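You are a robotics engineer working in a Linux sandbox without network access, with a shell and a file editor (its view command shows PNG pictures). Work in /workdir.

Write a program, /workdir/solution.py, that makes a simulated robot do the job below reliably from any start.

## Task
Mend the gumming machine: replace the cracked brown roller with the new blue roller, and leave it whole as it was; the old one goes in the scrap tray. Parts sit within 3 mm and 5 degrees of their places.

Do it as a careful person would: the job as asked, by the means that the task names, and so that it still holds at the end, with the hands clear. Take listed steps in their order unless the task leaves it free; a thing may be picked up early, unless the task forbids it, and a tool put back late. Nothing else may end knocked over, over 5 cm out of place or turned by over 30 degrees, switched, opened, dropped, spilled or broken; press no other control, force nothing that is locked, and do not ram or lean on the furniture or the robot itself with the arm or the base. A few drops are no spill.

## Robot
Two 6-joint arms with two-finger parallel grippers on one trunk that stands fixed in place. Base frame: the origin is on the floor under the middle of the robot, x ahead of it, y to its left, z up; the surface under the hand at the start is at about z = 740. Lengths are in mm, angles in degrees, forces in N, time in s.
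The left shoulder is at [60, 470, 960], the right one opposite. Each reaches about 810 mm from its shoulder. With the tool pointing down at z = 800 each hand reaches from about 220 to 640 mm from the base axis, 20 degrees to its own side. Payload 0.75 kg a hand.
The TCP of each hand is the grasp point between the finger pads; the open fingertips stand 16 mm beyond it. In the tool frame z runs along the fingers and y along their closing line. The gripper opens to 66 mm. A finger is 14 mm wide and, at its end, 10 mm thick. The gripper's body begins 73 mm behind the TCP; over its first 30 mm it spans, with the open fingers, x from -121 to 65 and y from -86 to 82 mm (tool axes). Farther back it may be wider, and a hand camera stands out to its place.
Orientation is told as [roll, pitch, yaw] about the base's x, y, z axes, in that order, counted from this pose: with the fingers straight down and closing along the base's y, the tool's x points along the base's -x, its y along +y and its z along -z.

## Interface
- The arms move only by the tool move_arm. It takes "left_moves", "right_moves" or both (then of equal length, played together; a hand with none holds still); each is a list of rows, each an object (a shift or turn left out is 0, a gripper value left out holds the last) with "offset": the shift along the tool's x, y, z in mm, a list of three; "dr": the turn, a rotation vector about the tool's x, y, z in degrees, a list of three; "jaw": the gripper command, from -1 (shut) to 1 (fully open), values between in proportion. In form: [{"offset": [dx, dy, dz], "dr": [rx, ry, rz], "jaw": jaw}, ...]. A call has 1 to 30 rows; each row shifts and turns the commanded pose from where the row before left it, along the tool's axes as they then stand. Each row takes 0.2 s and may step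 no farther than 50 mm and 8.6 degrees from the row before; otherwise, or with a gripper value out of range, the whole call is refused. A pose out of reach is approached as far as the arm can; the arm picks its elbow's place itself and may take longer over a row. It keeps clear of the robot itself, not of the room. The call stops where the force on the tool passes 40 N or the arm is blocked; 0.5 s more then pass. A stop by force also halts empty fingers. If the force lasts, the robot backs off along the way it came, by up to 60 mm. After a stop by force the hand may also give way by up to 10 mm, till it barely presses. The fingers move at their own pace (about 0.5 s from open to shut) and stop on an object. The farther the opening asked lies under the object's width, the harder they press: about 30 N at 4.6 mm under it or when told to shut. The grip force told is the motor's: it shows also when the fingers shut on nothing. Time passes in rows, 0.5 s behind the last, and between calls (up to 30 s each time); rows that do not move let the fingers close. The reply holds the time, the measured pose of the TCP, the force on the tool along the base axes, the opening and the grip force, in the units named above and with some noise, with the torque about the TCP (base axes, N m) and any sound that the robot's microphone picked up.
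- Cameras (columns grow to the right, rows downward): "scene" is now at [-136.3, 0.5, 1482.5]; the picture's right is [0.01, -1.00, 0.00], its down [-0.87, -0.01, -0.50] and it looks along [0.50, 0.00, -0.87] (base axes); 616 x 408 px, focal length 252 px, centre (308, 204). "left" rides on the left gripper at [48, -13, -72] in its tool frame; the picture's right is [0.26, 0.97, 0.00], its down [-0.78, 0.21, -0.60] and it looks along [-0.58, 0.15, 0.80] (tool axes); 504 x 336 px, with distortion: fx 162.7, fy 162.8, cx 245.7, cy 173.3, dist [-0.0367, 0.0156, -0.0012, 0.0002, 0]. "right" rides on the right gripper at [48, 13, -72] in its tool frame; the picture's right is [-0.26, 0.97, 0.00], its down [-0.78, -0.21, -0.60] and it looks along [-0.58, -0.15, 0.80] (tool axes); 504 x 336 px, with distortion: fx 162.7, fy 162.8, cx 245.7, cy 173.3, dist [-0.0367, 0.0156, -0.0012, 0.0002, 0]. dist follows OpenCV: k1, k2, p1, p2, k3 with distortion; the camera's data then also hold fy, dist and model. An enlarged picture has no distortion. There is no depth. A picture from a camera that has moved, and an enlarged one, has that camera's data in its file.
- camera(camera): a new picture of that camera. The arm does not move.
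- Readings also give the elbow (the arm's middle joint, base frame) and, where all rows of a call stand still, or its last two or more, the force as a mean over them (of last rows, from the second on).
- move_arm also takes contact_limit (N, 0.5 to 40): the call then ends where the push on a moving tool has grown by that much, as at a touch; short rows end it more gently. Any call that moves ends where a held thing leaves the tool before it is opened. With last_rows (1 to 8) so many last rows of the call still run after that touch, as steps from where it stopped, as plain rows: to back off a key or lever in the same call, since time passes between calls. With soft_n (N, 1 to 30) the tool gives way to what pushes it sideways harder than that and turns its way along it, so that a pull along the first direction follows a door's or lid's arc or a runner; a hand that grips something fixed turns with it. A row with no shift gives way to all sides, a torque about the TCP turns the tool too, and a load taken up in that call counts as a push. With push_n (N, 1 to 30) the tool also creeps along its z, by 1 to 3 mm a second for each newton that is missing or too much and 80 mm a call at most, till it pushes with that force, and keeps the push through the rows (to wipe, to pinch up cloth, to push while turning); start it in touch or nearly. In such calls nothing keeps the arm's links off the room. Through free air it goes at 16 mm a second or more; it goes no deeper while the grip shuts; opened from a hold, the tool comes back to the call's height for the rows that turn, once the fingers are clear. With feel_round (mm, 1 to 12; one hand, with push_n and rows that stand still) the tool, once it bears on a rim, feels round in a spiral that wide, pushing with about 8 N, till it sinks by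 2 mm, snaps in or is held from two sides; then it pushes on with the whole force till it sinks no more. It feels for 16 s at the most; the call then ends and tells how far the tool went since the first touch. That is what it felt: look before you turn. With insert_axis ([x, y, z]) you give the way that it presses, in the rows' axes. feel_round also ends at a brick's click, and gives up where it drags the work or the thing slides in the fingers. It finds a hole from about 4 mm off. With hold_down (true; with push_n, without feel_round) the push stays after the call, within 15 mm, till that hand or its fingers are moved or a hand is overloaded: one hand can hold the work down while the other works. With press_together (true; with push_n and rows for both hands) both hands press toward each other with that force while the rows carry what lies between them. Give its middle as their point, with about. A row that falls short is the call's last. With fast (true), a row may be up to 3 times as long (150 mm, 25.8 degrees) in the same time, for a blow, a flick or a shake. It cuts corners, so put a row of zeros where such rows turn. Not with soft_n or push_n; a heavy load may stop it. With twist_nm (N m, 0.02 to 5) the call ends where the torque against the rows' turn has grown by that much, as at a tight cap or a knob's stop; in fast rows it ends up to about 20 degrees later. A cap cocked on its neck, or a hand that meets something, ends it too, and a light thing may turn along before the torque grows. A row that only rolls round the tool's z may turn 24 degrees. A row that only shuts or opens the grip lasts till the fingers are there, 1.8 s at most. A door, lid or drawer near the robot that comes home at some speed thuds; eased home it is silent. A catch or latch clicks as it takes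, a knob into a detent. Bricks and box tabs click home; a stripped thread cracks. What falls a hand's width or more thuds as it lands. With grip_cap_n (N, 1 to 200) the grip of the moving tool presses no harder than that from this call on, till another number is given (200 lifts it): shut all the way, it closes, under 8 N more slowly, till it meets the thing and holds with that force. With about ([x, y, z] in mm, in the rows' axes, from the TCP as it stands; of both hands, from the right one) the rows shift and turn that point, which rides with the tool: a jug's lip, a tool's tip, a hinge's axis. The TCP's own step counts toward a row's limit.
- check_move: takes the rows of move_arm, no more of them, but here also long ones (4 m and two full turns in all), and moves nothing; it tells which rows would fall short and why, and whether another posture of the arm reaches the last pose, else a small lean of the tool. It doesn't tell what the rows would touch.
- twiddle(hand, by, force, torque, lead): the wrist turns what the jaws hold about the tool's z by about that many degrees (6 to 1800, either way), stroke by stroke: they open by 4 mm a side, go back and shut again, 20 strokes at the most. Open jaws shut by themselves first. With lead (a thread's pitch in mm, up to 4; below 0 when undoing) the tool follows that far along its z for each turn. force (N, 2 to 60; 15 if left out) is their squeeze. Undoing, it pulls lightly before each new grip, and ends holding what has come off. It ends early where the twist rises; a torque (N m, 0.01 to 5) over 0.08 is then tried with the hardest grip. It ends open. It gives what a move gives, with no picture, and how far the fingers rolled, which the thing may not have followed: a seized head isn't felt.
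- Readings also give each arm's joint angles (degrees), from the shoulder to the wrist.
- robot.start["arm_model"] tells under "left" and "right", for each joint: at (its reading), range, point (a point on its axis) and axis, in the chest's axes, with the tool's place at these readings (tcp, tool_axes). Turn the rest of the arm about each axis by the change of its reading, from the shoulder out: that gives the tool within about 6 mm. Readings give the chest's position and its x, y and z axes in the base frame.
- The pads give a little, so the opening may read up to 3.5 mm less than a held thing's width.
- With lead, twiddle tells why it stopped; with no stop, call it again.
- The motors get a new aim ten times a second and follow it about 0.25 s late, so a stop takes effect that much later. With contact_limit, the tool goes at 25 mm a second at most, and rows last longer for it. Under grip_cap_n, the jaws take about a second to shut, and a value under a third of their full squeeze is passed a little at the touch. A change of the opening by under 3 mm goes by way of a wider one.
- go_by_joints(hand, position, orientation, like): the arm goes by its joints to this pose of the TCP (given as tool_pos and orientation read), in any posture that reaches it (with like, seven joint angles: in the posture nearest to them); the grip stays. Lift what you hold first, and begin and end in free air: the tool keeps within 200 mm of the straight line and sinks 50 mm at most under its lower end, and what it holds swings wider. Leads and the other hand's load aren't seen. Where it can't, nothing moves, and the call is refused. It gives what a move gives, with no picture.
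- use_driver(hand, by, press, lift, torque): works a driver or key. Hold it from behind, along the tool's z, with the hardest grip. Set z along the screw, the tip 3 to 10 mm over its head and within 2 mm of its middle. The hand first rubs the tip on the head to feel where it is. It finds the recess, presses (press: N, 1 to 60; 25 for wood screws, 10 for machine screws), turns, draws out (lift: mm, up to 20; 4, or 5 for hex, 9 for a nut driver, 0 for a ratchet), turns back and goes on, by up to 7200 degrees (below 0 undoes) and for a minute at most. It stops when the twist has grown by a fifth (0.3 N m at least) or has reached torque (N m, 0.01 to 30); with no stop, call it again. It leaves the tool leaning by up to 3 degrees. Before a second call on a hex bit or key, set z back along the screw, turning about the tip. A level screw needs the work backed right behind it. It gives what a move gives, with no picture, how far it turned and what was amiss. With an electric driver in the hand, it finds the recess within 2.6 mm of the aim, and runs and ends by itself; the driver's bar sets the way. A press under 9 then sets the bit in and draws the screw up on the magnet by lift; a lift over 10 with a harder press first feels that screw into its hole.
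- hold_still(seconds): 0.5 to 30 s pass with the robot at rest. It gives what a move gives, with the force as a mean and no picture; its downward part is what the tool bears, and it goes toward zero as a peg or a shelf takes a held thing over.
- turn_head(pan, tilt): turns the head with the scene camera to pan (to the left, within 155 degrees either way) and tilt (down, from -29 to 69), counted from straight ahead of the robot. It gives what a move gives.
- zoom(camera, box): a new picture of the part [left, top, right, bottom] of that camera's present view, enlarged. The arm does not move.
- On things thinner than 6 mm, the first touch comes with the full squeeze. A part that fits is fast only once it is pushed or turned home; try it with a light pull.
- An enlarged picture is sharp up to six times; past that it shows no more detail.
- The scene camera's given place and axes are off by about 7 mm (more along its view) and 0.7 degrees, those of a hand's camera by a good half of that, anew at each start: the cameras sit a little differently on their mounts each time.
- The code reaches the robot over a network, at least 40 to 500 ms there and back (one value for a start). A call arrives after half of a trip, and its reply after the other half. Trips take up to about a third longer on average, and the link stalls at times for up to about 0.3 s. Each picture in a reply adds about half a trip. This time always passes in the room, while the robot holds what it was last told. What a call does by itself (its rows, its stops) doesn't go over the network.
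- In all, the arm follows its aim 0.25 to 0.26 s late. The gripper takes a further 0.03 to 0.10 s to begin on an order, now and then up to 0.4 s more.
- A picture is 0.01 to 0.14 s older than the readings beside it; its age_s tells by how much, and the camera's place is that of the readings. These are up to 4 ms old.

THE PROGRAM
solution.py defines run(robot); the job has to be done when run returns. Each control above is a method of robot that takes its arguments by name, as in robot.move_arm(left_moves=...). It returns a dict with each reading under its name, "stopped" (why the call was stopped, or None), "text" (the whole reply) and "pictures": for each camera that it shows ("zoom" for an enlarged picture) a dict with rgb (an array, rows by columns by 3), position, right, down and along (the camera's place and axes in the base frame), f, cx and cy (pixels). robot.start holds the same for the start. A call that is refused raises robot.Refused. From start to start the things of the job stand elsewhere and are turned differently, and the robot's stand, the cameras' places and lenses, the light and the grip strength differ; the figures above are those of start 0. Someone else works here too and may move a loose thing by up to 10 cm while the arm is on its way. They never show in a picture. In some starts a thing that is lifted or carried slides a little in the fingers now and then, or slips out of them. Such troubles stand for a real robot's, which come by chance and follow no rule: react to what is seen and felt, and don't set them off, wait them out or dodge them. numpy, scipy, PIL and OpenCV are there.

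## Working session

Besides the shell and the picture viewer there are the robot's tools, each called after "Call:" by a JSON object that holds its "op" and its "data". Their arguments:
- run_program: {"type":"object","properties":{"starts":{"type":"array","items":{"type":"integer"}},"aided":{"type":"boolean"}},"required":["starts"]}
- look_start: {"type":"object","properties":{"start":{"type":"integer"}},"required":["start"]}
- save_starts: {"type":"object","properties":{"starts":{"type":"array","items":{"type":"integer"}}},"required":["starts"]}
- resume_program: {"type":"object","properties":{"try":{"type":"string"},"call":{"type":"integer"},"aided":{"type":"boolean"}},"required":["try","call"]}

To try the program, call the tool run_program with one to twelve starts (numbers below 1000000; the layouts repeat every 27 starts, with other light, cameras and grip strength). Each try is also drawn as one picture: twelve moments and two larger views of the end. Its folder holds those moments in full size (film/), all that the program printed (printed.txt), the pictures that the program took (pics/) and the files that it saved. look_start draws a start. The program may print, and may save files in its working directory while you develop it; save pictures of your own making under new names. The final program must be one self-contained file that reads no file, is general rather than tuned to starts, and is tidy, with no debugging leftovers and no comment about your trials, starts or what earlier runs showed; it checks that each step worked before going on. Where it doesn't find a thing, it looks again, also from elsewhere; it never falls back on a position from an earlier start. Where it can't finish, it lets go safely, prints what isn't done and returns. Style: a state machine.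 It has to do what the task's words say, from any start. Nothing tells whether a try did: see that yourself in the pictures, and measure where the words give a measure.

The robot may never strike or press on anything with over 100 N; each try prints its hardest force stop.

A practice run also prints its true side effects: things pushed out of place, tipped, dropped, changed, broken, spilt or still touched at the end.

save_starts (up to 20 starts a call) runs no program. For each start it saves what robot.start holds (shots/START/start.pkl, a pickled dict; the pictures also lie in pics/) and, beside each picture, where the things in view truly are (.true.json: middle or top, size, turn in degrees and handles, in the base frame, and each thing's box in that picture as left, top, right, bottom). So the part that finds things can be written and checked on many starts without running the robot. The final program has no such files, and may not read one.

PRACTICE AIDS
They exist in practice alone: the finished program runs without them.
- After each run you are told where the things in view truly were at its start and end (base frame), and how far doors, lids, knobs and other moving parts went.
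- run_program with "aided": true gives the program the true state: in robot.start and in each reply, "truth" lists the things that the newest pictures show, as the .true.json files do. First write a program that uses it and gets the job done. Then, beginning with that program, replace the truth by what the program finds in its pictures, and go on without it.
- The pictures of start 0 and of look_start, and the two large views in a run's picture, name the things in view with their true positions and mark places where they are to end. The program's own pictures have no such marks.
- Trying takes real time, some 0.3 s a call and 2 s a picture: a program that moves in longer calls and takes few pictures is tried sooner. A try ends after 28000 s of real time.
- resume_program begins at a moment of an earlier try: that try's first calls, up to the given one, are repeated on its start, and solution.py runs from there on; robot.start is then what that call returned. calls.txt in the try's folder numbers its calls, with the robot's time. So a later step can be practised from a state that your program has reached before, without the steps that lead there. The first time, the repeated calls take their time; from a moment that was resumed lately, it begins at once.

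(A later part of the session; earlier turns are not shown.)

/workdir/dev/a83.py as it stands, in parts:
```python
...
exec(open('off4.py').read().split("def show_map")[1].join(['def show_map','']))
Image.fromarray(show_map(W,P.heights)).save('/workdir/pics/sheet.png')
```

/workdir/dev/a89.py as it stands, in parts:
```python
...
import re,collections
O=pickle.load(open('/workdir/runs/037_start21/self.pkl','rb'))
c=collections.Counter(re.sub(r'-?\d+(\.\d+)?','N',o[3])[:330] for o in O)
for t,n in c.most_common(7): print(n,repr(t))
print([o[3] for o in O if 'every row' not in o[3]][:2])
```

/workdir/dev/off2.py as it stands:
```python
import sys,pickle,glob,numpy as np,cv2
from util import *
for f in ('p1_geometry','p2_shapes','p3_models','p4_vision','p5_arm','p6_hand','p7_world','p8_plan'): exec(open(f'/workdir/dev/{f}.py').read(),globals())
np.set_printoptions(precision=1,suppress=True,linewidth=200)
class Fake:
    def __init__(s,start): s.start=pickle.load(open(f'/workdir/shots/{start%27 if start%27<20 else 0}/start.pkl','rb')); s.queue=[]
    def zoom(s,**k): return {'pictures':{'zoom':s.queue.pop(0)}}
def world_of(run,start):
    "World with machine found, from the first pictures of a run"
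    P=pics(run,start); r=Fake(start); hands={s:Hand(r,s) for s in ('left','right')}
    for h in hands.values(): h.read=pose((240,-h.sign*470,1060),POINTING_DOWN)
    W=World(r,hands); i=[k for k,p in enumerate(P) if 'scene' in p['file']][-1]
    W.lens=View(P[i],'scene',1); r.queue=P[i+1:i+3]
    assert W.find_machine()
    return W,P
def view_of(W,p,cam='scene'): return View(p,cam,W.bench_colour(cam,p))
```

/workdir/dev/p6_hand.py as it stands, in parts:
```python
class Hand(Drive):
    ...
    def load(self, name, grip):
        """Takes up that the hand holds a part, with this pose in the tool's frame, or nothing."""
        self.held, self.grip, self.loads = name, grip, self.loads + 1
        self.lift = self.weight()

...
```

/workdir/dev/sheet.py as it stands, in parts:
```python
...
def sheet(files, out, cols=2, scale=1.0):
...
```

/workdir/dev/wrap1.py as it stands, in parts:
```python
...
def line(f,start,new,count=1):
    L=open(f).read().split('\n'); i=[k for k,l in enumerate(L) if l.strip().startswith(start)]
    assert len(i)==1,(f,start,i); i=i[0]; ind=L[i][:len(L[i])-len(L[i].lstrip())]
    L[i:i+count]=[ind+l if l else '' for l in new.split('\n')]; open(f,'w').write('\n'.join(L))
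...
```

```bash
cd /workdir/dev; cat > a90.py <<'E'
exec(open('off2.py').read())
import re
O=[o for o in pickle.load(open('/workdir/runs/037_start21/self.pkl','rb')) if 'other arm' not in o[3]]
bad=np.array(['robot' in o[3] for o in O]); T=np.array([o[1] for o in O]); sg=np.array([1 if o[0]=='right' else -1 for o in O]); print(len(O),bad.sum(),sum('every row' not in o[3] and 'robot' not in o[3] for o in O))
P=lambda p: T[:,:3,3]+T[:,:3,:3]@np.array(p,float)
def best(f):
    e=[(((f<t)!=bad).sum(),t) for t in np.arange(100,300,2)]; return min(e)
for z in (-100,-130,-160,-200,-230): print(z,best(P((0,0,z))[:,0]))
im=np.full((900,1500,3),255,np.uint8)
w=P((0,0,-200)); rear=np.min([P(p)[:,0] for p in ((-121,0,-100),(0,86,-90),(0,-86,-90),(66,0,-80))],0)
for i in range(len(O)):
    c=(255,0,0) if bad[i] else (0,150,0)
    cv2.circle(im,(int(200+ -sg[i]*w[i,1]*1.0+50),int(880-(w[i,0]-80)*4.4)),3,c,-1)
    cv2.circle(im,(int(850+(rear[i]-60)*3),int(880-(w[i,0]-80)*4.4)),3,c,-1)
for x in range(100,281,20): cv2.line(im,(0,int(880-(x-80)*4.4)),(1500,int(880-(x-80)*4.4)),(200,200,200)); cv2.putText(im,str(x),(0,int(880-(x-80)*4.4)),0,.5,(0,0,0))
for y in range(-200,601,100): cv2.putText(im,str(y),(250+y,895),0,.5,(0,0,0))
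for x in range(60,281,20): cv2.putText(im,str(x),(850+(x-60)*3,895),0,.5,(0,0,0))
Image.fromarray(cv2.resize(im,None,fx=.8,fy=.8,interpolation=cv2.INTER_AREA)).save('/workdir/pics/sheet.png')
E
python a90.py
```

```text
627 215 2
-100 (np.int64(121), np.int64(234))
-130 (np.int64(116), np.int64(228))
-160 (np.int64(116), np.int64(220))
-200 (np.int64(115), np.int64(210))
-230 (np.int64(115), np.int64(190))
```

View /workdir/pics/sheet.png

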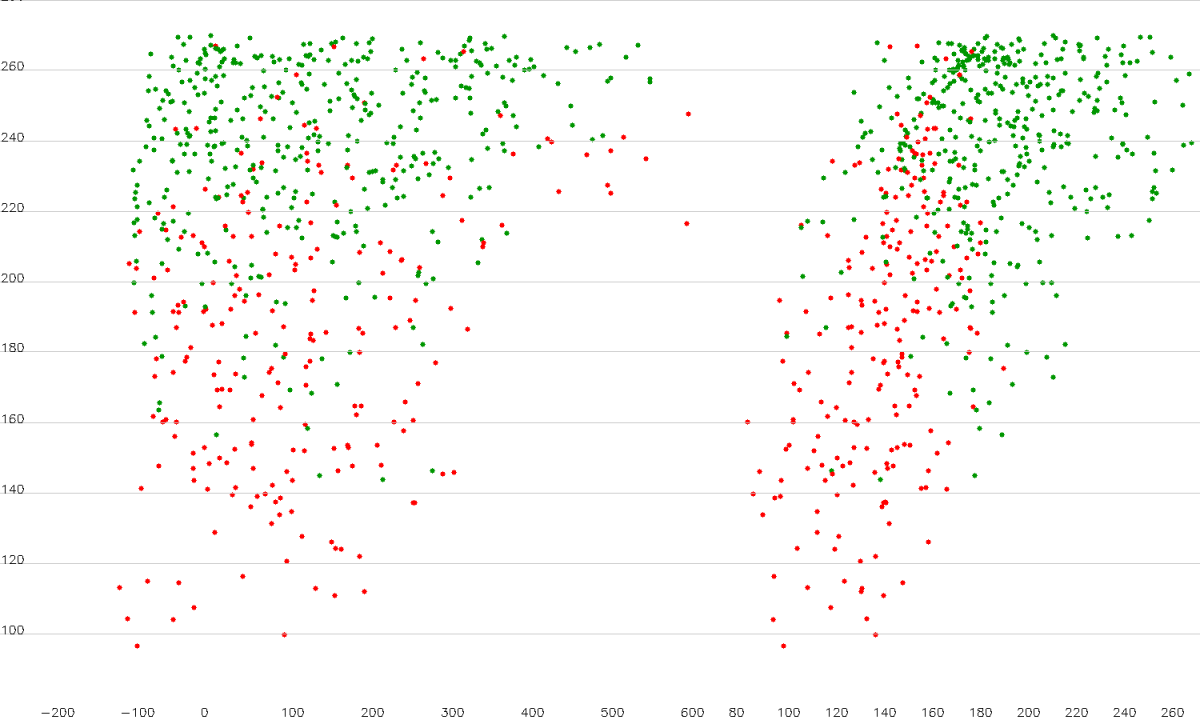

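```bash
cd /workdir/dev; wc -l p*.py; cat p8_plan.py
```

```text
    89 p1_geometry.py
   114 p2_shapes.py
   137 p3_models.py
   282 p4_vision.py
   170 p5_arm.py
   166 p6_hand.py
   535 p7_world.py
   267 p8_plan.py
   362 p9_job.py
    20 probe_self.py
  2142 total


# ---------------------------------------------------------------- choosing hands, grips and places

CRUISE = BENCH + 190        # the tool's height when it goes across
CLEAR = 35                  # how far the open fingers back off a part before they go straight up
MARGINS = (2, 4, 8, 12, 16)
LOOKING_WIDTH = 50          # the least opening at which a hand's camera sees enough between the fingers
MOST_LEVER = 140            # N mm: under a greater moment of its own weight a part may swing down in the fingers
FINGER_END, PAD_MIDDLE = grid((-7, 8), [0], [15.7]), np.array([3.0, 0, 8])

# The hand takes the part, turned by `taken`, with the tool at `grip` on it, and brings it to `place`.
# Its fingers come and go at `opening`.
Move = namedtuple('Move', 'cost name hand grip taken place opening')


def cruising(tools):
    return shifted(tools, Z * np.maximum(CRUISE - tools[..., 2, 3:], 0))


def backed_off(tools, distance=CLEAR):
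    """Poses so far from grips on the way by which the open fingers come and go."""
    past_part = unit(Z - tools[..., :3, 1] * tools[..., 2, 1:2])
    return shifted(tools, past_part * min(distance, CLEAR) + Z * max(distance - CLEAR, 0))


def grip_on(lean, slide, dip):
    """The tool's pose on a part: closing along the part's x, leaning along its y,
    the fingertips so far past its middle."""
    R = turn(X * lean) @ turn(Z * 90) @ POINTING_DOWN
    return pose((0, slide - (R @ PAD_MIDDLE)[1], -dip - (FINGER_END @ R[2]).min()), R)


def grips_for(name, tight):
    """The grips on a part, their costs, and the turns that leave the part the same."""
    part, leans = PARTS[name], (-16, -8, 0, 8, 16, 23, 30, 37, 44)
    flips = [pose(R=turn(Z * flip)) for flip in (0, 180)]
    on_edge = (-64, -54, 54, 64) if tight and part.kind == 'pipe' else ()
    rolls = [pose(R=turn(Y * roll)) @ flip for roll in (0, -12, 12, -24, 24, *on_edge) for flip in flips]
    if part.kind == 'cap':
        steep = (-38, 52) if tight else ()
        ways = [(pose(Z * 4), 0, 0), (pose(Z * 4), -4, 2), (pose(Z * 4), 4, 2),
                (pose(Z * 4, turn(Z * 90)), 0, 3), (pose(R=turn(Y * 90)), 0, 3)]
        grips = [(way @ pose(R=turn(X * quarter)) @ flip @ grip_on(lean, slide, 2.5), cost + 8 * (lean in steep))
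                 for way, slide, cost in ways[:None if tight else 1]
                 for quarter in (0, 90, 180, 270) for lean in (-46, -34, -25, *leans, *steep) for flip in flips]
    else:
        slides = (0, 12, 25, 40, 55, 70)[:4 + tight * (2 if part.kind == 'pipe' else 1)]
        dips = ((6.5, 4) if part.kind == 'pipe' else (16, 11, 5))[:None if tight else -1]
        grips = [(grip_on(lean, slide, dip), (slide / 30) ** 2 * (part.weight + 0.5) + 0.25 * (dips[0] - dip))
                 for lean in leans for slide in np.unique(np.outer(BOTH, slides)) for dip in dips]
    if part.kind == 'pipe':
        grips = [(roll @ grip, cost) for grip, cost in grips for roll in rolls]
    turns = rolls if part.kind == 'roller' else [pose(R=turn(Y * roll)) for roll in ((0, 180) if on_edge else [0])]
    return *map(np.array, zip(*grips)), np.array(turns)


def gripper_points(hand, name, opening):
    """Points on the fingertips, on the rest of the fingers and on the gripper's body,
    as it opens and shuts on a part."""
    def fingers(z, x0, x1, inner, outer, count):
        ys = np.linspace(PARTS[name].width / 2 + inner, opening / 2 + outer, count)
        return grid((x0, x1), np.outer(BOTH, ys).ravel(), [z])
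    tips = np.vstack([fingers(15.7, -7, 8, 0, 4, 2), fingers(2, -7, 11, 0, 10, 3)])
    shanks = np.vstack([fingers(-14, -13, 14, 3, 15, 3), fingers(-34, -17, 18, 6, 26, 4),
                        fingers(-54, -22, 22, 9, 39, 5)])
    body = np.vstack([grid((-28, -9, 9, 28), np.linspace(-86, 86, 11), [-73]), grid((-28, 28), (-86, 0, 86), [-102]),
                      grid(np.linspace(-121, -45, 6), (-24, -8, 8, 24), [-80]), grid([-121], (-24, 24), [-135]),
                      grid((42, 66), hand.sign * 13 + np.array([-11, 11]), (-68, -90)),
                      grid((-35, 35), (-35, 35), (-150, -220))])
    return tips, shanks, body


class Planner:
    """Finds ways to move one part among the other things, which are mapped as heights over the bench.
    It leaves room for the moves booked for other parts, and can reckon without one of the things, or with the
    part lying elsewhere. Where room is tight, it opens the fingers less, comes nearer to things, takes the low ones
    that it doesn't know for flat, and makes do with worse grips."""

    def __init__(self, world, name, booked, without=None, tight=False, start=None):
        self.world, self.name, self.hands = world, name, list(world.hands.values())
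        self.opening = PARTS[name].width + (9 if tight else 20)
        self.clearances, self.graze = (1.5, 1.5, 3.5) if tight else (3.5, 3.5, 6), 4
        self.others, self.earlier = [move for other, move in booked.items() if move and other != name], booked.get(name)
        things = [(other, T) for other, T in world.poses.items()
                  if other not in (name, without) and not world.covers(other, name)]
        clutter = np.where(tight & (world.clutter == LOW), np.float32(5), world.clutter)
        self.heights = np.maximum(clutter, height_map(things + [(move.name, move.place) for move in self.others]))
        self.widened = np.stack([cv2.dilate(self.heights, disc(margin)) for margin in MARGINS], -1)
        self.grips, grip_costs, self.turns = grips_for(name, tight)
        holder = world.holder()
        if holder and holder.held == name and start is None:
            self.grips, grip_costs = np.vstack([self.grips, [inv(holder.grip)]]), np.r_[grip_costs, 1000]
            self.taking = np.full((2, len(self.turns), len(self.grips)), np.inf)
            self.taking[self.hands.index(holder), 0, -1] = 0
            self.graze += 6 * tight
        else:
            start = world.poses[name] if start is None else start
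            self.taking = np.array([self.costs(hand, start[None])[0] for hand in self.hands]) + grip_costs
        goal = world.goal(name)
        self.finishing = np.array([self.costs(hand, goal[None])[0].min(0) for hand in self.hands]) + grip_costs
        swings = np.abs(self.grips[:, 1] @ np.r_[PAD_MIDDLE, 1]) * PARTS[name].weight > MOST_LEVER
        self.finishing[:, swings] = np.inf
        self.taking[..., swings] += 10
        if kind_of(name) == 'cap':      # The fingertips must stay clear of the post, on which its block comes to lie.
            self.finishing[:, [apply(grip, FINGER_END)[:, 2].min() < -1.5 for grip in self.grips]] = np.inf

    def crowding(self, hand, tools):
        """For each pose: how near the gripper comes to other things (inf if too near).
        Fingertips may graze the bench."""
        cost, groups = np.zeros(len(tools)), gripper_points(hand, self.name, self.opening)
        for points, raised, least, ample in zip(groups, (self.graze, 0, 0), self.clearances, (10, 12, 16)):
            alive = np.isfinite(cost)
            placed = points @ tools[alive, :3, :3].transpose(0, 2, 1) + tools[alive, None, :3, 3] + Z * raised
            room = np.minimum(placed[..., 2:] - BENCH - self.widened[cell_of(placed)], MARGINS).max(2).min(1)
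            cost[alive] += np.where(room < least, np.inf, 5 * ramp(room, ample, least) ** 2)
        return cost

    def costs(self, hand, poses, wanted=True):
        """The cost of each pose of the part, turn of it and wanted grip on it."""
        tools = poses[:, None, None] @ self.turns[:, None] @ self.grips
        tried = wanted & (tools[..., 2, 2] < -0.6) & (np.linalg.norm(hand.wrist(tools), axis=-1) < 620)
        costs, tools = np.full(tried.shape, np.inf), tools[tried]
        lean, roll = np.degrees(np.arcsin(np.clip(tools[:, 2, :2].T, -1, 1)))
        strain = np.maximum(hand.strain(tools), 0.5 * hand.strain(cruising(tools)))
        cost = np.where(hand.has_bumped(tools), np.inf, 0.02 * np.abs(lean + 8) + 0.07 * np.abs(roll) + strain)
        for distance in (0, CLEAR / 2, CLEAR):      # A rolled hand comes and goes aslant.
            due = np.isfinite(cost) & ((np.abs(roll) > 5) | (distance == 0))
            cost[due] += self.crowding(hand, backed_off(tools[due], distance))
        costs[tried] = cost
        return costs

    def cheapest(self, places, onward=False, wanted=True):
        """The best move with a wanted grip to one of the places, or None. They are given with their costs, the
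        cheapest first. With onward, the place must allow for a second move to the part's goal."""
        first, second = np.where(wanted, self.taking.min(1), np.inf), self.finishing
        best, least = Move(np.inf, *[None] * 6), first.min() + (0.5 * second.min() if onward else 0)
        for at in range(0, len(places), 16):
            costs, poses = map(np.array, zip(*places[at:at + 16]))
            if costs[0] + least + 0.8 >= best.cost:
                break
            there = np.array([self.costs(hand, poses, np.isfinite(first[h]) | np.isfinite(second[h]))
                              for h, hand in enumerate(self.hands)])
            if onward:
                costs = costs + 0.5 * (there + second[:, None, None]).min((0, 2, 3))
            total = there + first[:, None, None] + costs[:, None, None]
            h, place, turned, grip = np.unravel_index(np.argmin(total), total.shape)
            if total.min() < best.cost:
                taken = self.turns[np.argmin(self.taking[h, :, grip])]
                best = Move(total.min(), self.name, self.hands[h], self.grips[grip], taken,
                            poses[place] @ self.turns[turned], self.opening)
        return best if best.hand else None

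    def headroom(self):
        """For each cell: how high a thing may stand there without being in the way of the booked moves."""
        headroom = np.full(self.heights.shape, 1000, np.float32)
        for move in self.others:
            for T in (self.world.poses[move.name] @ move.taken, move.place):
                points = apply(T @ move.grip, np.vstack(gripper_points(move.hand, move.name, move.opening)))
                np.minimum.at(headroom, cell_of(points), points[:, 2] - BENCH - 10)
        return cv2.erode(headroom, disc(8))

    def spots(self):
        """Places to lay the part down for a while, each with its cost, the cheapest first."""
        part, world, headroom = PARTS[self.name], self.world, self.headroom()
        half = SHAPES[self.name].corners.max(0)
        outline = grid((-half[0], half[0]), np.linspace(-half[1], half[1], 3 + int(half[1] // 10)), [0])
        inland = CELL * ndimage.distance_transform_edt(world.bench)
        free = (self.heights == 0) & (headroom > 2 * part.foot)
        space = np.minimum(CELL * ndimage.distance_transform_edt(free), 0.6 * inland)
        middles = apply(world.poses['machine'], grid(np.arange(-210, 40, 10), np.arange(-360, 361, 15), [part.foot]))
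        for costs in (self.taking, self.finishing):
            reaches = [np.linalg.norm(middles - hand.shoulder, axis=1)
                       for hand, cost in zip(self.hands, costs) if np.isfinite(cost).any()]
            middles = middles[np.min(reaches + [np.full(len(middles), np.inf)], 0) < 740]
        spots = []
        for yaw in np.arange(-90, 90, 30 if part.kind == 'cap' else 10):
            margins = space[cell_of(middles[:, None] + outline @ turn(Z * yaw).T)].min(1)
            costs = 5 * ramp(margins, 28, 6) ** 2 + 0.01 * abs(yaw)
            costs += 0.004 * np.abs(middles[:, 1] - world.poses['machine'][1, 3])
            costs += (6 if part.kind == 'roller' else 2) * ramp(inland[cell_of(middles)], 130, 40)
            spots += [(cost + 6 * (part.kind == 'roller'), *middle, yaw)
                      for cost, middle in zip(costs[margins > 6], middles[margins > 6])]
        spots.sort()
        kept = set((np.linspace(0, 1, 240) ** 2 * len(spots)).astype(int))
        booked = (*self.earlier.place[:2, 3], yaw_of(self.earlier.place)) if self.earlier else (0, 0, 0)
        spots = [(cost, flat(x, y, z, yaw)) for i, (cost, x, y, z, yaw) in enumerate(spots)
                 if i in kept or np.hypot(x - booked[0], y - booked[1]) < 20 and abs(wrap(yaw - booked[2], 180)) < 1]
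        if part.kind == 'cap':
            spots += [(cost + 10, T @ pose(R=turn(X * tilt))) for cost, T in spots[::2] for tilt in (90, -90, 180)]
        if part.kind == 'pipe' and abs(world.poses[self.name][2, 0]) > 0.7:
            spots += [(cost + 10, T @ pose(Z * 7, turn(Y * side * 40))) for cost, T in spots[::4] for side in BOTH]
        if part.kind == 'roller' and 'rest' in world.poses:
            for x in NOTCHES:
                T = world.poses['rest'] @ pose((x, 0, 3 + 1.5 * part.foot))
                under = cell_of(apply(T, outline))
                if self.widened[under][:, 2].max() < 23 and headroom[under].min() > 3 + 2.5 * part.foot:
                    spots.append((0.0, T))
        return sorted(spots, key=lambda spot: spot[0])

    def straight(self):
        return self.cheapest([(0.0, self.world.goal(self.name))], False, np.isfinite(self.finishing))

    def aside(self):
        return self.cheapest(self.spots(), True)


def attempt(world, name, to_goal, booked, without=None, tight=False, start=None):
    planner = Planner(world, name, booked, without, tight, start)
    return to_goal and planner.straight() or planner.aside()


def detour(world, name):
    """A move after which a part lies so that two more can bring it to its goal, or None.
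    For a part in the hand, any place is better than none."""
    planner, alike = Planner(world, name, {}, None, True), defaultdict(list)
    for cost, T in planner.spots():
        alike[tuple(T[:3, :3].round(1).flat)].append((cost, T))
    moves = sorted(filter(None, map(planner.cheapest, alike.values())), key=lambda move: move.cost)
    useful = (move for move in moves if attempt(world, name, True, {}, None, True, move.place))
    return next(useful, moves[0] if moves and world.holder() else None)


def share_out(world, name, booked):
    """Books a move for each part that has one to come; the part named is to be laid aside. If the bookings so far
    leave one without room, the rods get first choice in every order, and the best outcome is kept."""
    task = world.next_part()
    aside = [part for part in PARTS if part == name or world.covers(part, task)]
    parts = [part for part in PARTS if part in aside or not world.done(part)]

    def book(order, booked):
        booked = {part: move for part, move in booked.items() if part in parts}
        for part in order:
            booked[part] = attempt(world, part, part not in aside, booked)
        return booked

    def total(booked):
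        return sum(move.cost ** 1.5 if move else 500 for move in booked.values())

    options = [book(parts, booked)] if booked else []
    if not options or not all(options[0].values()):
        first = book([part for part in parts if part == 'brown roller'], {})
        rods = [part for part in parts if part not in first and kind_of(part) != 'cap']
        options.append(book(parts, min((book(order, first) for order in itertools.permutations(rods)), key=total)))
    return min(options, key=total)


def plan(world, name, to_goal, booked):
    """The next move to get a part to its goal, or else out of the way, or None. The moves to come are kept in `booked`.
    A neighbour that leaves no room is moved first."""
    move = to_goal and Planner(world, name, {}).straight()
    if not move:
        shared = share_out(world, name, booked)
        booked.clear()
        booked.update(shared)
        move = booked[name]
    neighbours = [part for part in world.loose()
                  if part in PARTS and part != name and not world.done(part) and not world.holder()]
    for tight in (False, True):
        move = move or attempt(world, name, to_goal, {}, None, tight)
        for other in neighbours:
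            wanted = not move and attempt(world, name, to_goal, {}, other, tight)
            move = move or wanted and attempt(world, other, False, {name: wanted}, None, tight)
    move = move or detour(world, name)
    if move:
        booked.pop(move.name, None)
    return move
```

```bash
cd /workdir/dev; cat p9_job.py
```

```text
# ---------------------------------------------------------------- the job

MOST_MOVES, MOST_SETBACKS, MOST_BUMPS = 50, 20, 4


class Job:
    """A state machine: each state is a method that does one step, checks it and returns the next state."""

    def __init__(self, robot):
        self.robot = robot
        self.hands = {side: Hand(robot, side) for side in ('left', 'right')}
        self.world = World(robot, self.hands)
        self.move, self.booked, self.regrip = None, {}, False
        self.put_in, self.doubted, self.unchecked = set(), set(), None
        self.moves = self.setbacks = self.tries = 0

    def run(self):
        """Goes from state to state. A step that fails leads to recovery."""
        state = self.prepare
        while state:
            try:
                state = state()
            except (Setback, self.robot.Refused, np.linalg.LinAlgError) as trouble:
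                print(f'{state.__name__}: {trouble}')
                self.setbacks += 1
                if state == self.give_up:
                    return
                state = self.give_up if state == self.recover and self.setbacks > MOST_SETBACKS else self.recover

    # ------------------------------------------------------------ helpers

    def travel(self, hand, goal, opening=None):
        """Goes up, and then across to a pose or to over it. A roller goes slowly, so as not to roll far if it falls."""
        above, pace = cruising(hand.tool), 38 if not hand.held else 11 if kind_of(hand.held) == 'roller' else 24
        hand.go(above, *hand.swing(above, cruising(goal)), pace=pace, opening=opening)

    def withdraw(self, hand):
        """Takes a hand out of the scene camera's way. A loaded one stays over the bench."""
        home = pose((240, -hand.sign * 470, 1060), POINTING_DOWN)
        if hand.held:
            yaws = np.arange(-180, 180, 15)
            spot = apply(self.world.poses['machine'], (-120, -hand.sign * 280, CRUISE - BENCH))
            homes = np.array([pose(spot, turn(Z * yaw) @ hand.tool[:3, :3]) for yaw in yaws])
            home = homes[np.argmin(hand.strain(homes) + 0.005 * np.abs(yaws))]
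        if np.linalg.norm(hand.tool[:3, 3] - home[:3, 3]) > 40:
            self.travel(hand, home)

    def check_hold(self):
        if not self.move.hand.holds(self.move.name, self.move.grip):
            raise Setback(f"the {self.move.name} isn't between the fingers")

    def above_place(self, height):
        return shifted(self.move.place @ inv(self.move.hand.grip), Z * height)

    def seating(self):
        return bool(np.linalg.norm(self.move.place[:3, 3] - self.world.seat(self.move.name)[:3, 3]) < 1)

    def entry_height(self):
        """How far over its seat a part hangs just clear of the posts."""
        part = PARTS[self.move.name]
        return POST_TOP + 3 + {'roller': 8, 'pipe': 9, 'cap': 12}[part.kind] - part.seat[2, 3]

    def look_at_load(self, *others):
        self.check_hold()
        return self.world.look(self.move.hand, (self.move.name, *others), self.seating())

    def disturbed(self):
        """Whether one of the loose things seems to have been moved. Each may raise that doubt once in a move."""
        world = self.world
        wide = world.overview()
        moved = {name for name in world.loose() if name in world.poses and name not in (*self.doubted, self.move.name)
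                 and not (name == 'brown roller' and world.done(name)) and not world.stayed(name, wide)}
        self.doubted |= moved
        return bool(moved)

    def missing(self):
        return [name for name in ('tray', *PARTS) if name not in self.world.poses]

    # ------------------------------------------------------------ states that find things

    def prepare(self):
        """Clears the view and finds the machine, from several places of the head if need be."""
        for hand in self.hands.values():
            self.withdraw(hand)
        for pan, tilt in ((0, 50), (-12, 44), (12, 56)):
            self.world.turn_head(pan, tilt)
            if 'machine' in self.world.poses or self.world.find_machine():
                return self.calibrate
        print("The gumming machine isn't to be seen.")
        return self.give_up

    def calibrate(self):
        """Each hand's camera looks at its own fingers, for its place on the hand,
        and at the machine, for the arm's errors."""
        world = self.world
        for hand in self.hands.values():
            for aside, height, least in ((190, 250, 0.7), (150, 230, 0.62), (230, 220, 0.55)):
                if not hand.calibrated:
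                    station = pose((-40, -hand.sign * aside, height), turn(Z * 90 * hand.sign) @ POINTING_DOWN)
                    self.travel(hand, hand.within_reach(world.poses['machine'] @ station, 570), opening=66)
                    hand.calibrated = world.find_mount(hand, least) and world.look(hand).get('machine', 0) > 0.38
            self.withdraw(hand)
            if not hand.calibrated:
                raise Setback(f"the {hand.side} camera doesn't make out its fingers and the machine")
        return self.survey

    def survey(self):
        """With the hands out of the way: are the things where they were left? If not, where?"""
        world = self.world
        for hand in self.hands.values():
            self.withdraw(hand)
        seated = [name for name in PARTS if name in self.put_in and world.in_machine(name)]
        if seated and not world.holder():
            close = world.snap('scene', world.corners('machine'))
            for name in seated:
                if name == self.unchecked and not world.inspect(name, close):
                    del world.poses[name]
                elif kind_of(name) == 'roller':
                    world.end_play(name, close)
        wide, known = world.overview(), dict(world.poses)
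        for name in world.loose():
            scrapped = name == 'brown roller' and name != self.unchecked and world.done(name)
            if not scrapped and not (world.holder() and name in world.poses and world.stayed(name, wide)):
                world.relocate(name, wide, name == self.unchecked)
        self.unchecked = None
        if world.holder():      # The loaded arm hides part of the bench.
            world.poses = {**known, **world.poses}
        else:
            world.map_bench(wide)
        return self.search if self.missing() else self.choose

    def search(self):
        """Looks for what is missing from other places, with the hands' cameras."""
        world = self.world
        for ahead, aside in ((-60, 130), (-60, 300), (60, 200), (-170, 200)):
            for hand in self.hands.values():
                if self.missing() and not hand.held:
                    station = pose((ahead, -hand.sign * aside, 240), turn(Z * 60 * hand.sign) @ POINTING_DOWN)
                    self.travel(hand, hand.within_reach(world.poses['machine'] @ station, 570))
                    wide = world.snap(hand.side, CELLS[::30, ::30].reshape(-1, 3))
                    for name in self.missing():
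                        world.find(name, wide)
                    self.withdraw(hand)
        if self.missing():
            self.setbacks += MOST_SETBACKS // 4     # A whole search in vain weighs more than other setbacks.
            raise Setback('not found: ' + ', '.join(self.missing()))
        if not world.holder():
            world.map_bench(world.overview())
        return self.choose

    # ------------------------------------------------------------ states that move a part

    def choose(self):
        """The next part that isn't where it belongs goes there, once those that lie over it are laid aside."""
        world = self.world
        task, holder = world.next_part(), world.holder()
        if task is None:
            print('The machine is whole again with the blue roller in it, and the brown one is in the scrap tray.')
            return None
        self.moves += 1
        if self.moves > MOST_MOVES:
            return self.give_up
        over = [other for other in PARTS if world.covers(other, task)]
        topmost = max(over, key=lambda other: round(world.poses[other][2, 3] / 10), default=task)
        name = holder.held if holder else topmost
        self.regrip |= not holder and world.tumbled(name)
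        to_goal = name == task and not over and not self.regrip
        self.move = plan(world, name, to_goal, self.booked) or holder and self.move
        if not self.move:
            if not world.seated(name):      # It may not lie as it seems to, so it is sought anew.
                del world.poses[name]
            raise Setback(f'no way is free to go on with the {name}')
        return self.carry if holder else self.reach

    def reach(self):
        """Brings the open hand over the part, looking on the way."""
        name, hand, world = self.move.name, self.move.hand, self.world
        hold, planned = self.move.taken @ self.move.grip, world.poses[name]
        for other in self.hands.values():
            if other is not hand:
                self.withdraw(other)
        self.travel(hand, backed_off(planned @ hold, 70), opening=max(self.move.opening, LOOKING_WIDTH))
        if hand.tool[2, 3] > (planned @ hold)[2, 3] + 100:
            world.look(hand)
        seated = world.seated(name)
        for distance in (70, 30, 28):
            hand.go_exactly(backed_off(world.poses[name] @ hold, distance), 3, 2)
            before = inv(hand.tool) @ world.poses[name]
            if world.look(hand, () if seated else (name,)).get(name, 0) < 0.3:
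                del world.poses[name]
                raise Setback(f"the {name} isn't where it was")
            if np.linalg.norm(gap(planned, world.poses[name]) * LEVER) > 8:
                return self.choose
            if distance < 50 and np.linalg.norm(unstep(inv(before) @ inv(hand.tool) @ world.poses[name]) * LEVER) < 2.5:
                break
        if not seated and kind_of(name) != 'cap' and world.slid(name, world.hand_view(hand)):
            return self.choose
        return self.survey if not seated and self.disturbed() else self.grasp

    def grasp(self):
        """Goes down to the part and shuts the fingers; their opening tells whether they hold it."""
        name, hand = self.move.name, self.move.hand
        tool = self.world.poses[name] @ self.move.taken @ self.move.grip
        hand.send([hand.aim], self.move.opening)
        hand.go(backed_off(tool, 5), pace=10)
        hand.settle(hand.as_read(backed_off(tool, 5)), 1.5, 3)
        hand.creep(tool, 3, 5)
        hand.send([hand.aim] * 2, 0)
        self.check_hold()
        found, planned = inv(hand.tool) @ self.world.poses[name], inv(self.move.grip)
        hand.load(name, pose(found[:3, 3] * (1, 0, 1) + planned[:3, 3] * Y, planned[:3, :3]))
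        return self.lift

    def lift(self):
        """Draws the part gently off its place or out of the slots, and then takes it up."""
        name, hand, world = self.move.name, self.move.hand, self.world
        world.now()
        height = 12
        if world.in_machine(name):
            height = max(world.seat(name)[2, 3] + self.entry_height() - world.poses[name][2, 3], 0) + 3
        if not hand.draw_up(shifted(hand.tool, Z * height)):
            raise Setback(f"the {name} doesn't come free")
        hand.go(cruising(shifted(hand.tool, Z * 10)), pace=20)
        self.check_hold()
        return self.carry

    def carry(self):
        """Brings the part over its place, and looks how it sits in the hand and whether the place is as it was."""
        name, hand, world = self.move.name, self.move.hand, self.world
        above, grip = self.above_place(self.entry_height() + 25 if self.seating() else 55), hand.grip
        self.travel(hand, above)
        hand.go(above, pace=10)
        under = {other: world.poses[other] for other in ('tray', 'rest') if world.lies_on(self.move.place, other)}
        support = self.look_at_load(*under)
        for other, before in under.items():
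            if support.get(other, 0) < 0.3 and other not in self.doubted:
                self.doubted.add(other)
                return self.recheck
            self.move = self.move._replace(place=world.poses[other] @ inv(before) @ self.move.place)
        if self.seating() and kind_of(name) != 'cap' and world.slid(name, world.load_view(hand)):
            self.look_at_load()
        if np.linalg.norm(gap(grip, hand.grip) * LEVER) > 12:
            return self.survey
        self.tries = 0
        return self.align if self.seating() else self.recheck if self.disturbed() else self.lay

    def recheck(self):
        """A survey with the part in the hand. If all has stayed where it was, the move goes on."""
        world, before = self.world, dict(self.world.poses)
        state = self.survey()
        moved = any(np.linalg.norm(gap(before[name], world.poses[name]) * LEVER) > 5 for name in world.loose()
                    if name in before)
        return state if moved else self.carry

    def lay(self):
        """Sets the part down by feel. A place where it meets something too early counts as taken."""
        name, hand = self.move.name, self.move.hand
        hand.go(self.above_place(20), pace=10)
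        hand.settle(hand.as_read(self.above_place(20)), 2, 3)
        if hand.creep(self.above_place(6), 4) and hand.creep(self.above_place(-15), PARTS[name].weight + 1.5, 3):
            raise Setback(f'nothing bears the {name}')
        if hand.tool[2, 3] > self.above_place(8)[2, 3]:
            self.world.avoid(self.move.place)
            raise Setback(f'something is in the way of the {name}')
        return self.release

    def align(self):
        """Hangs the part just over the slots."""
        name, hand = self.move.name, self.move.hand
        ends = np.outer(BOTH, Y) * (10 if kind_of(name) == 'cap' else 105)
        allowed = {'roller': (2.2, 1.2, 3), 'pipe': (1.1, 1, 2.5), 'cap': (1, 1.4, 2.5)}[kind_of(name)]
        for _ in range(5):
            hand.go_exactly(self.above_place(self.entry_height()), 0.9, 6)
            self.look_at_load()
            misses = apply(inv(shifted(self.move.place, Z * self.entry_height())) @ self.world.poses[name], ends) - ends
            if np.all(np.abs(misses) < allowed):
                break
        return self.insert

    def insert(self):
        """Lowers a rod till it bears, or presses a cap till it clicks.
        What catches on the way is lifted for another try."""
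        name, hand = self.move.name, self.move.hand
        part, entry = PARTS[name], self.entry_height()
        hand.heard.clear()
        if part.kind == 'cap':
            aside = Y * (0, 1.5, -1.5)[self.tries % 3]
            if hand.creep(shifted(self.above_place(entry - 6.5), aside), 2.5, 3):
                hand.creep(shifted(self.above_place(-12), aside), 14, 3, 'snap')
            home = hand.has_heard('snap')
        else:
            entered = hand.creep(self.above_place(entry - 8), part.weight + 2.5, 3)
            home = entered and hand.creep(self.above_place(7), part.weight + 6)
            if home:
                hand.settle(hand.as_read(self.above_place(7)), 0.9, 4)
                home = not hand.creep(self.above_place(-8), part.weight + 3, 3)
                home &= part.kind == 'roller' or hand.tool[2, 3] < self.above_place(4)[2, 3]
        self.check_hold()
        if home or not hand.draw_up(self.above_place(entry + 3)):
            return self.release
        self.tries += 1
        self.look_at_load()
        if self.tries > 2 or np.isinf(hand.strain(self.above_place(entry))):
            self.regrip = True
            raise Setback(f"the {name} doesn't go in as it is held")
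        return self.align

    def release(self):
        """Lets go and backs off. The survey that follows checks how the part lies."""
        name, hand, world = self.move.name, self.move.hand, self.world
        world.now()
        free = (0, kind_of(name) != 'cap', 0, 0, 0, 0) if self.seating() else (1, 1, 0, 0, 0, 1)
        left = bridged(self.move.place, gap(self.move.place, world.poses[name]) * free)
        hand.let_go(self.move.opening)
        world.poses[name] = rod_pose(left[:3, 3], left[:3, 1]) if kind_of(name) == 'roller' else left
        if world.tumbled(name):     # Set down on a slant, it tips over and has to be found anew.
            del world.poses[name]
        self.put_in = self.put_in | {name} if self.seating() else self.put_in - {name}
        self.doubted, self.regrip, self.unchecked = set(), False, name
        hand.go(backed_off(hand.tool), pace=10)
        return self.survey

    # ------------------------------------------------------------ states after a setback

    def recover(self):
        """Gets the hands free and up, and forgets the place of a part that has left the fingers."""
        for hand in self.hands.values():
            hand.relax()
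            if hand.held and not hand.holds(hand.held, inv(hand.grip)):
                del self.world.poses[hand.held]
                hand.load(None, None)
            if hand.held and not hand.draw_up(cruising(hand.tool)):
                self.world.now()
                hand.let_go(self.move.opening)
            if not hand.held and self.move and hand is self.move.hand:
                hand.relax(self.move.opening)
                hand.go(backed_off(hand.tool), pace=10)
        if self.setbacks >= MOST_SETBACKS or sum(len(hand.bumps) for hand in self.hands.values()) >= MOST_BUMPS:
            return self.give_up
        return self.survey if all(hand.calibrated for hand in self.hands.values()) else self.prepare

    def give_up(self):
        """Sets down what is held, and takes the hands away."""
        print('Not done: ' + ', '.join(f'the {name}' for name in PARTS if not self.world.done(name)))
        hand = self.world.holder()
        if hand:
            self.move = 'tray' in self.world.poses and attempt(self.world, hand.held, False, {})
            if self.move:
                self.travel(hand, self.above_place(55))
                hand.go(self.above_place(30), pace=10)
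            hand.creep(shifted(hand.tool, Z * (BENCH - hand.tool[2, 3])), PARTS[hand.held].weight + 2, 4)
            hand.let_go(PARTS[hand.held].width + 12)
            hand.go(backed_off(hand.tool), pace=10)
        for hand in self.hands.values():
            self.withdraw(hand)
        return None


def run(robot):
    Job(robot).run()
```

```bash
cd /workdir/dev; cat p6_hand.py
```

```text
class Hand(Drive):
    """An arm with what its camera has shown of where the fingers truly are."""

    # Spreads of the joints' zero errors, of the tool's shift and turn on the wrist and of the shoulder's place,
    FAULTS = np.array([2, 2.5, 3.5, 5, 3.5, 3.5, 2, 2, 2.5, 0.6, 0.6, 0.6, 7, 7, 3])
    LOCAL = np.diag([1.2, 1.2, 1.2, 0.3, 0.3, 0.3]) ** 2      # and of what these leave unexplained.

    def __init__(self, robot, side):
        super().__init__(robot, side)
        self.lens = View(robot.start['pictures'][side], side, 1)
        self.mount = self.told_mount = inv(self.read) @ self.lens.told
        self.held, self.grip, self.loads, self.calibrated = None, None, 0, False
        self.faults, self.sightings = np.zeros(len(self.FAULTS)), []
        typical = pose((430, -self.sign * 150, 900), POINTING_DOWN)
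        self.note(typical, typical, np.diag([10, 10, 10, 30, 30, 30]) ** 2.0)

    def load(self, name, grip):
        """Takes up that the hand holds a part, with this pose in the tool's frame, or nothing."""
        self.held, self.grip, self.loads = name, grip, self.loads + 1
        self.lift = self.weight()

    def weight(self):
        return PARTS[self.held].weight if self.held else 0.0

    def holds(self, name, grip):
        """Whether the shut fingers stand as far apart as a part is wide at a grip."""
        return abs(self.opening + 1 - width_at(name, grip)) < 4.5

    def let_go(self, opening):
        """Opens a little at first, so that a finger stops what rolls off, and then wide enough to back off clear."""
        self.lift = 0.0
        self.relax()
        self.send([self.aim] * 4, self.opening + 5.5)
        self.send([self.aim], opening)
        self.load(None, None)

    def pictured(self, picture):
        """A picture's camera data tell how the motors read when it was taken."""
        self.read = View(picture, self.side, 1).told @ inv(self.told_mount)

    def modelled(self, q, faults):
        x = faults * self.FAULTS
        return shifted(self.forward(q + x[:6]) @ step(x[6:12]), x[12:])

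    def slopes(self, q):
        base = self.modelled(q, self.faults)
        return np.array([gap(base, self.modelled(q, self.faults + d)) for d in np.eye(len(self.faults)) * 0.01]).T * 100

    def likeness(self, q, load):
        """How far the unexplained error at these joint angles goes with that at each sighting."""
        apart = np.sum((np.array([s[0] for s in self.sightings]) - q) ** 2, 1)
        same = np.array([s[1] == load for s in self.sightings])
        return np.exp(-apart / 1250) * (0.8 + 0.2 * same) + 0.15 * np.exp(-apart / 18) * same

    def note(self, read, true, scatter):
        """Takes up that the tool was seen at the true pose while the motors read the other."""
        self.sightings = self.sightings[:1] + self.sightings[1:][-29:]
        self.sightings.append((self.joints(read), self.loads, true, scatter + np.diag([0.25] * 3 + [0.07] * 3) ** 2))
        rest = np.kron([self.likeness(*s[:2]) for s in self.sightings], self.LOCAL)
        rest += linalg.block_diag(*[s[3] for s in self.sightings])
        for _ in range(3 if len(self.sightings) < 5 else 1):
            self.table = np.vstack([self.slopes(s[0]) for s in self.sightings])
            misses = np.concatenate([gap(self.modelled(s[0], self.faults), s[2]) for s in self.sightings])
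            self.inverse = np.linalg.inv(self.table @ self.table.T + rest)
            self.weights = self.inverse @ (misses + self.table @ self.faults)
            self.faults = self.table.T @ self.weights

    def truly(self, q):
        local = self.LOCAL @ (self.likeness(q, self.loads) @ self.weights.reshape(-1, 6))
        return bridged(self.modelled(q, self.faults), local)

    @property
    def tool(self):
        return self.truly(self.joints(self.read))

    def doubt(self):
        """The scatter of the tool's true pose."""
        q = self.joints(self.read)
        slopes = self.slopes(q)
        link = slopes @ self.table.T + np.kron(self.likeness(q, self.loads), self.LOCAL)
        return slopes @ slopes.T + 1.15 * self.LOCAL - link @ self.inverse @ link.T

    def joints_for(self, true):
        """The readings at which the tool truly has a pose, or comes nearest to it."""
        x = self.faults * self.FAULTS
        goal = true
        for _ in range(3):
            bare = shifted(goal, -x[12:]) @ inv(step(x[6:12]))
            q = self.joints(self.within_reach(bare, 604)) - x[:6]
            goal = bridged(true, gap(self.truly(q), self.modelled(q, self.faults)))
        return q

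    def as_read(self, true):
        return self.forward(self.joints_for(true))

    def strain(self, tools):
        """For each true pose: how near it takes the joints to their limits (inf beyond them)."""
        x = self.faults * self.FAULTS
        bare = shifted(tools, -x[12:]) @ inv(step(x[6:12]))
        _, shoulder, elbow, roll, pitch, spin = np.moveaxis(self.joints(bare) - x[:6], -1, 0)
        beyond = (np.linalg.norm(self.wrist(bare), axis=-1) > 601) | (elbow < 30) | (elbow > 160) | (shoulder > 67.5)
        beyond |= (pitch < 20) | (pitch > 120) | (np.abs(roll) > 100) | (np.abs(spin) > 165)
        near = 3 * ramp(elbow, 58, 30) ** 2 + 2 * ramp(pitch, 40, 20) + ramp(np.abs(spin), 120, 165)
        return np.where(beyond, np.inf, near)

    def has_bumped(self, tools):
        """For each true pose: whether the hand has run into something on its way to one like it."""
        bumped = np.zeros(len(tools), bool)
        for bump in map(self.truly, self.bumps):
            near = np.linalg.norm(tools[:, :2, 3] - bump[:2, 3], axis=1) < 40
            bumped |= near & (np.sum(tools[:, :3, :3] * bump[:3, :3], (1, 2)) > 1 + 2 * np.cos(np.radians(18)))
        return bumped

    def go(self, *path, pace=35.0, opening=None):
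        """Moves the true tool along straight lines through the poses."""
        reads, last = [], self.tool
        for goal in path:
            count = rows_for(last, goal, 70, 25)
            reads += [self.as_read(between(last, goal, (i + 1) / count)) for i in range(count)]
            last = goal
        self.run(reads, pace, opening)

    def go_exactly(self, goal, within=1.2, tries=4):
        if np.linalg.norm(self.miss(self.as_read(goal))) > 4:
            self.go(goal, pace=10)
        self.settle(self.as_read(goal), within, tries)

    def swing(self, start, goal):
        """The poses from one pose to another, turning about the vertical the way round that the wrist allows."""
        change, M = self.joints(goal) - self.joints(start), goal[:3, :3] @ start[:3, :3].T
        near = self.sign * (change[0] - change[5])
        yaw = near + wrap(np.degrees(np.arctan2(M[1, 0] - M[0, 1], M[0, 0] + M[1, 1])) - near)
        unturned = pose(goal[:3, 3], turn(Z * -yaw) @ goal[:3, :3])
        shares = np.linspace(0, 1, 2 + int(abs(yaw) // 20))[1:]
        return [bridged(between(start, unturned, share), np.r_[0, 0, 0, Z * yaw * share]) for share in shares]

    def creep(self, goal, most, stride=6.0, until=None):
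        """Goes straight up or down to a pose in strides. Against what resists it leans along the vertical alone,
        by `most` newtons at the most. Tells whether it got there, or heard the sound `until`."""
        way, push = np.sign(goal[2, 3] - self.tool[2, 3]), 0.0
        try:
            for _ in range(80):
                left = (goal[2, 3] - self.tool[2, 3]) * way
                if left < 1 or until and self.has_heard(until):
                    return True
                if push > most:
                    break
                ahead = shifted(goal, -Z * way * max(left - stride, 0))
                self.lift = self.weight() + way * push
                self.nudge(self.as_read(ahead), 0.9, 0)
                short = (ahead[2, 3] - self.tool[2, 3]) * way
                push *= 0.6 if short < 0.4 * min(stride, left) else 1
                push += np.clip(0.4 * (short - 0.1 * stride), -3, 2.5)
            return False
        finally:
            self.lift = self.weight()

    def draw_up(self, goal):
        """Lifts straight up. If the load jams, the arm eases off and begins anew. Tells whether it got there."""
        for most in (8, 10, 12, 16):
            if self.creep(goal, most):
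                return True
            self.relax()
        return False
```

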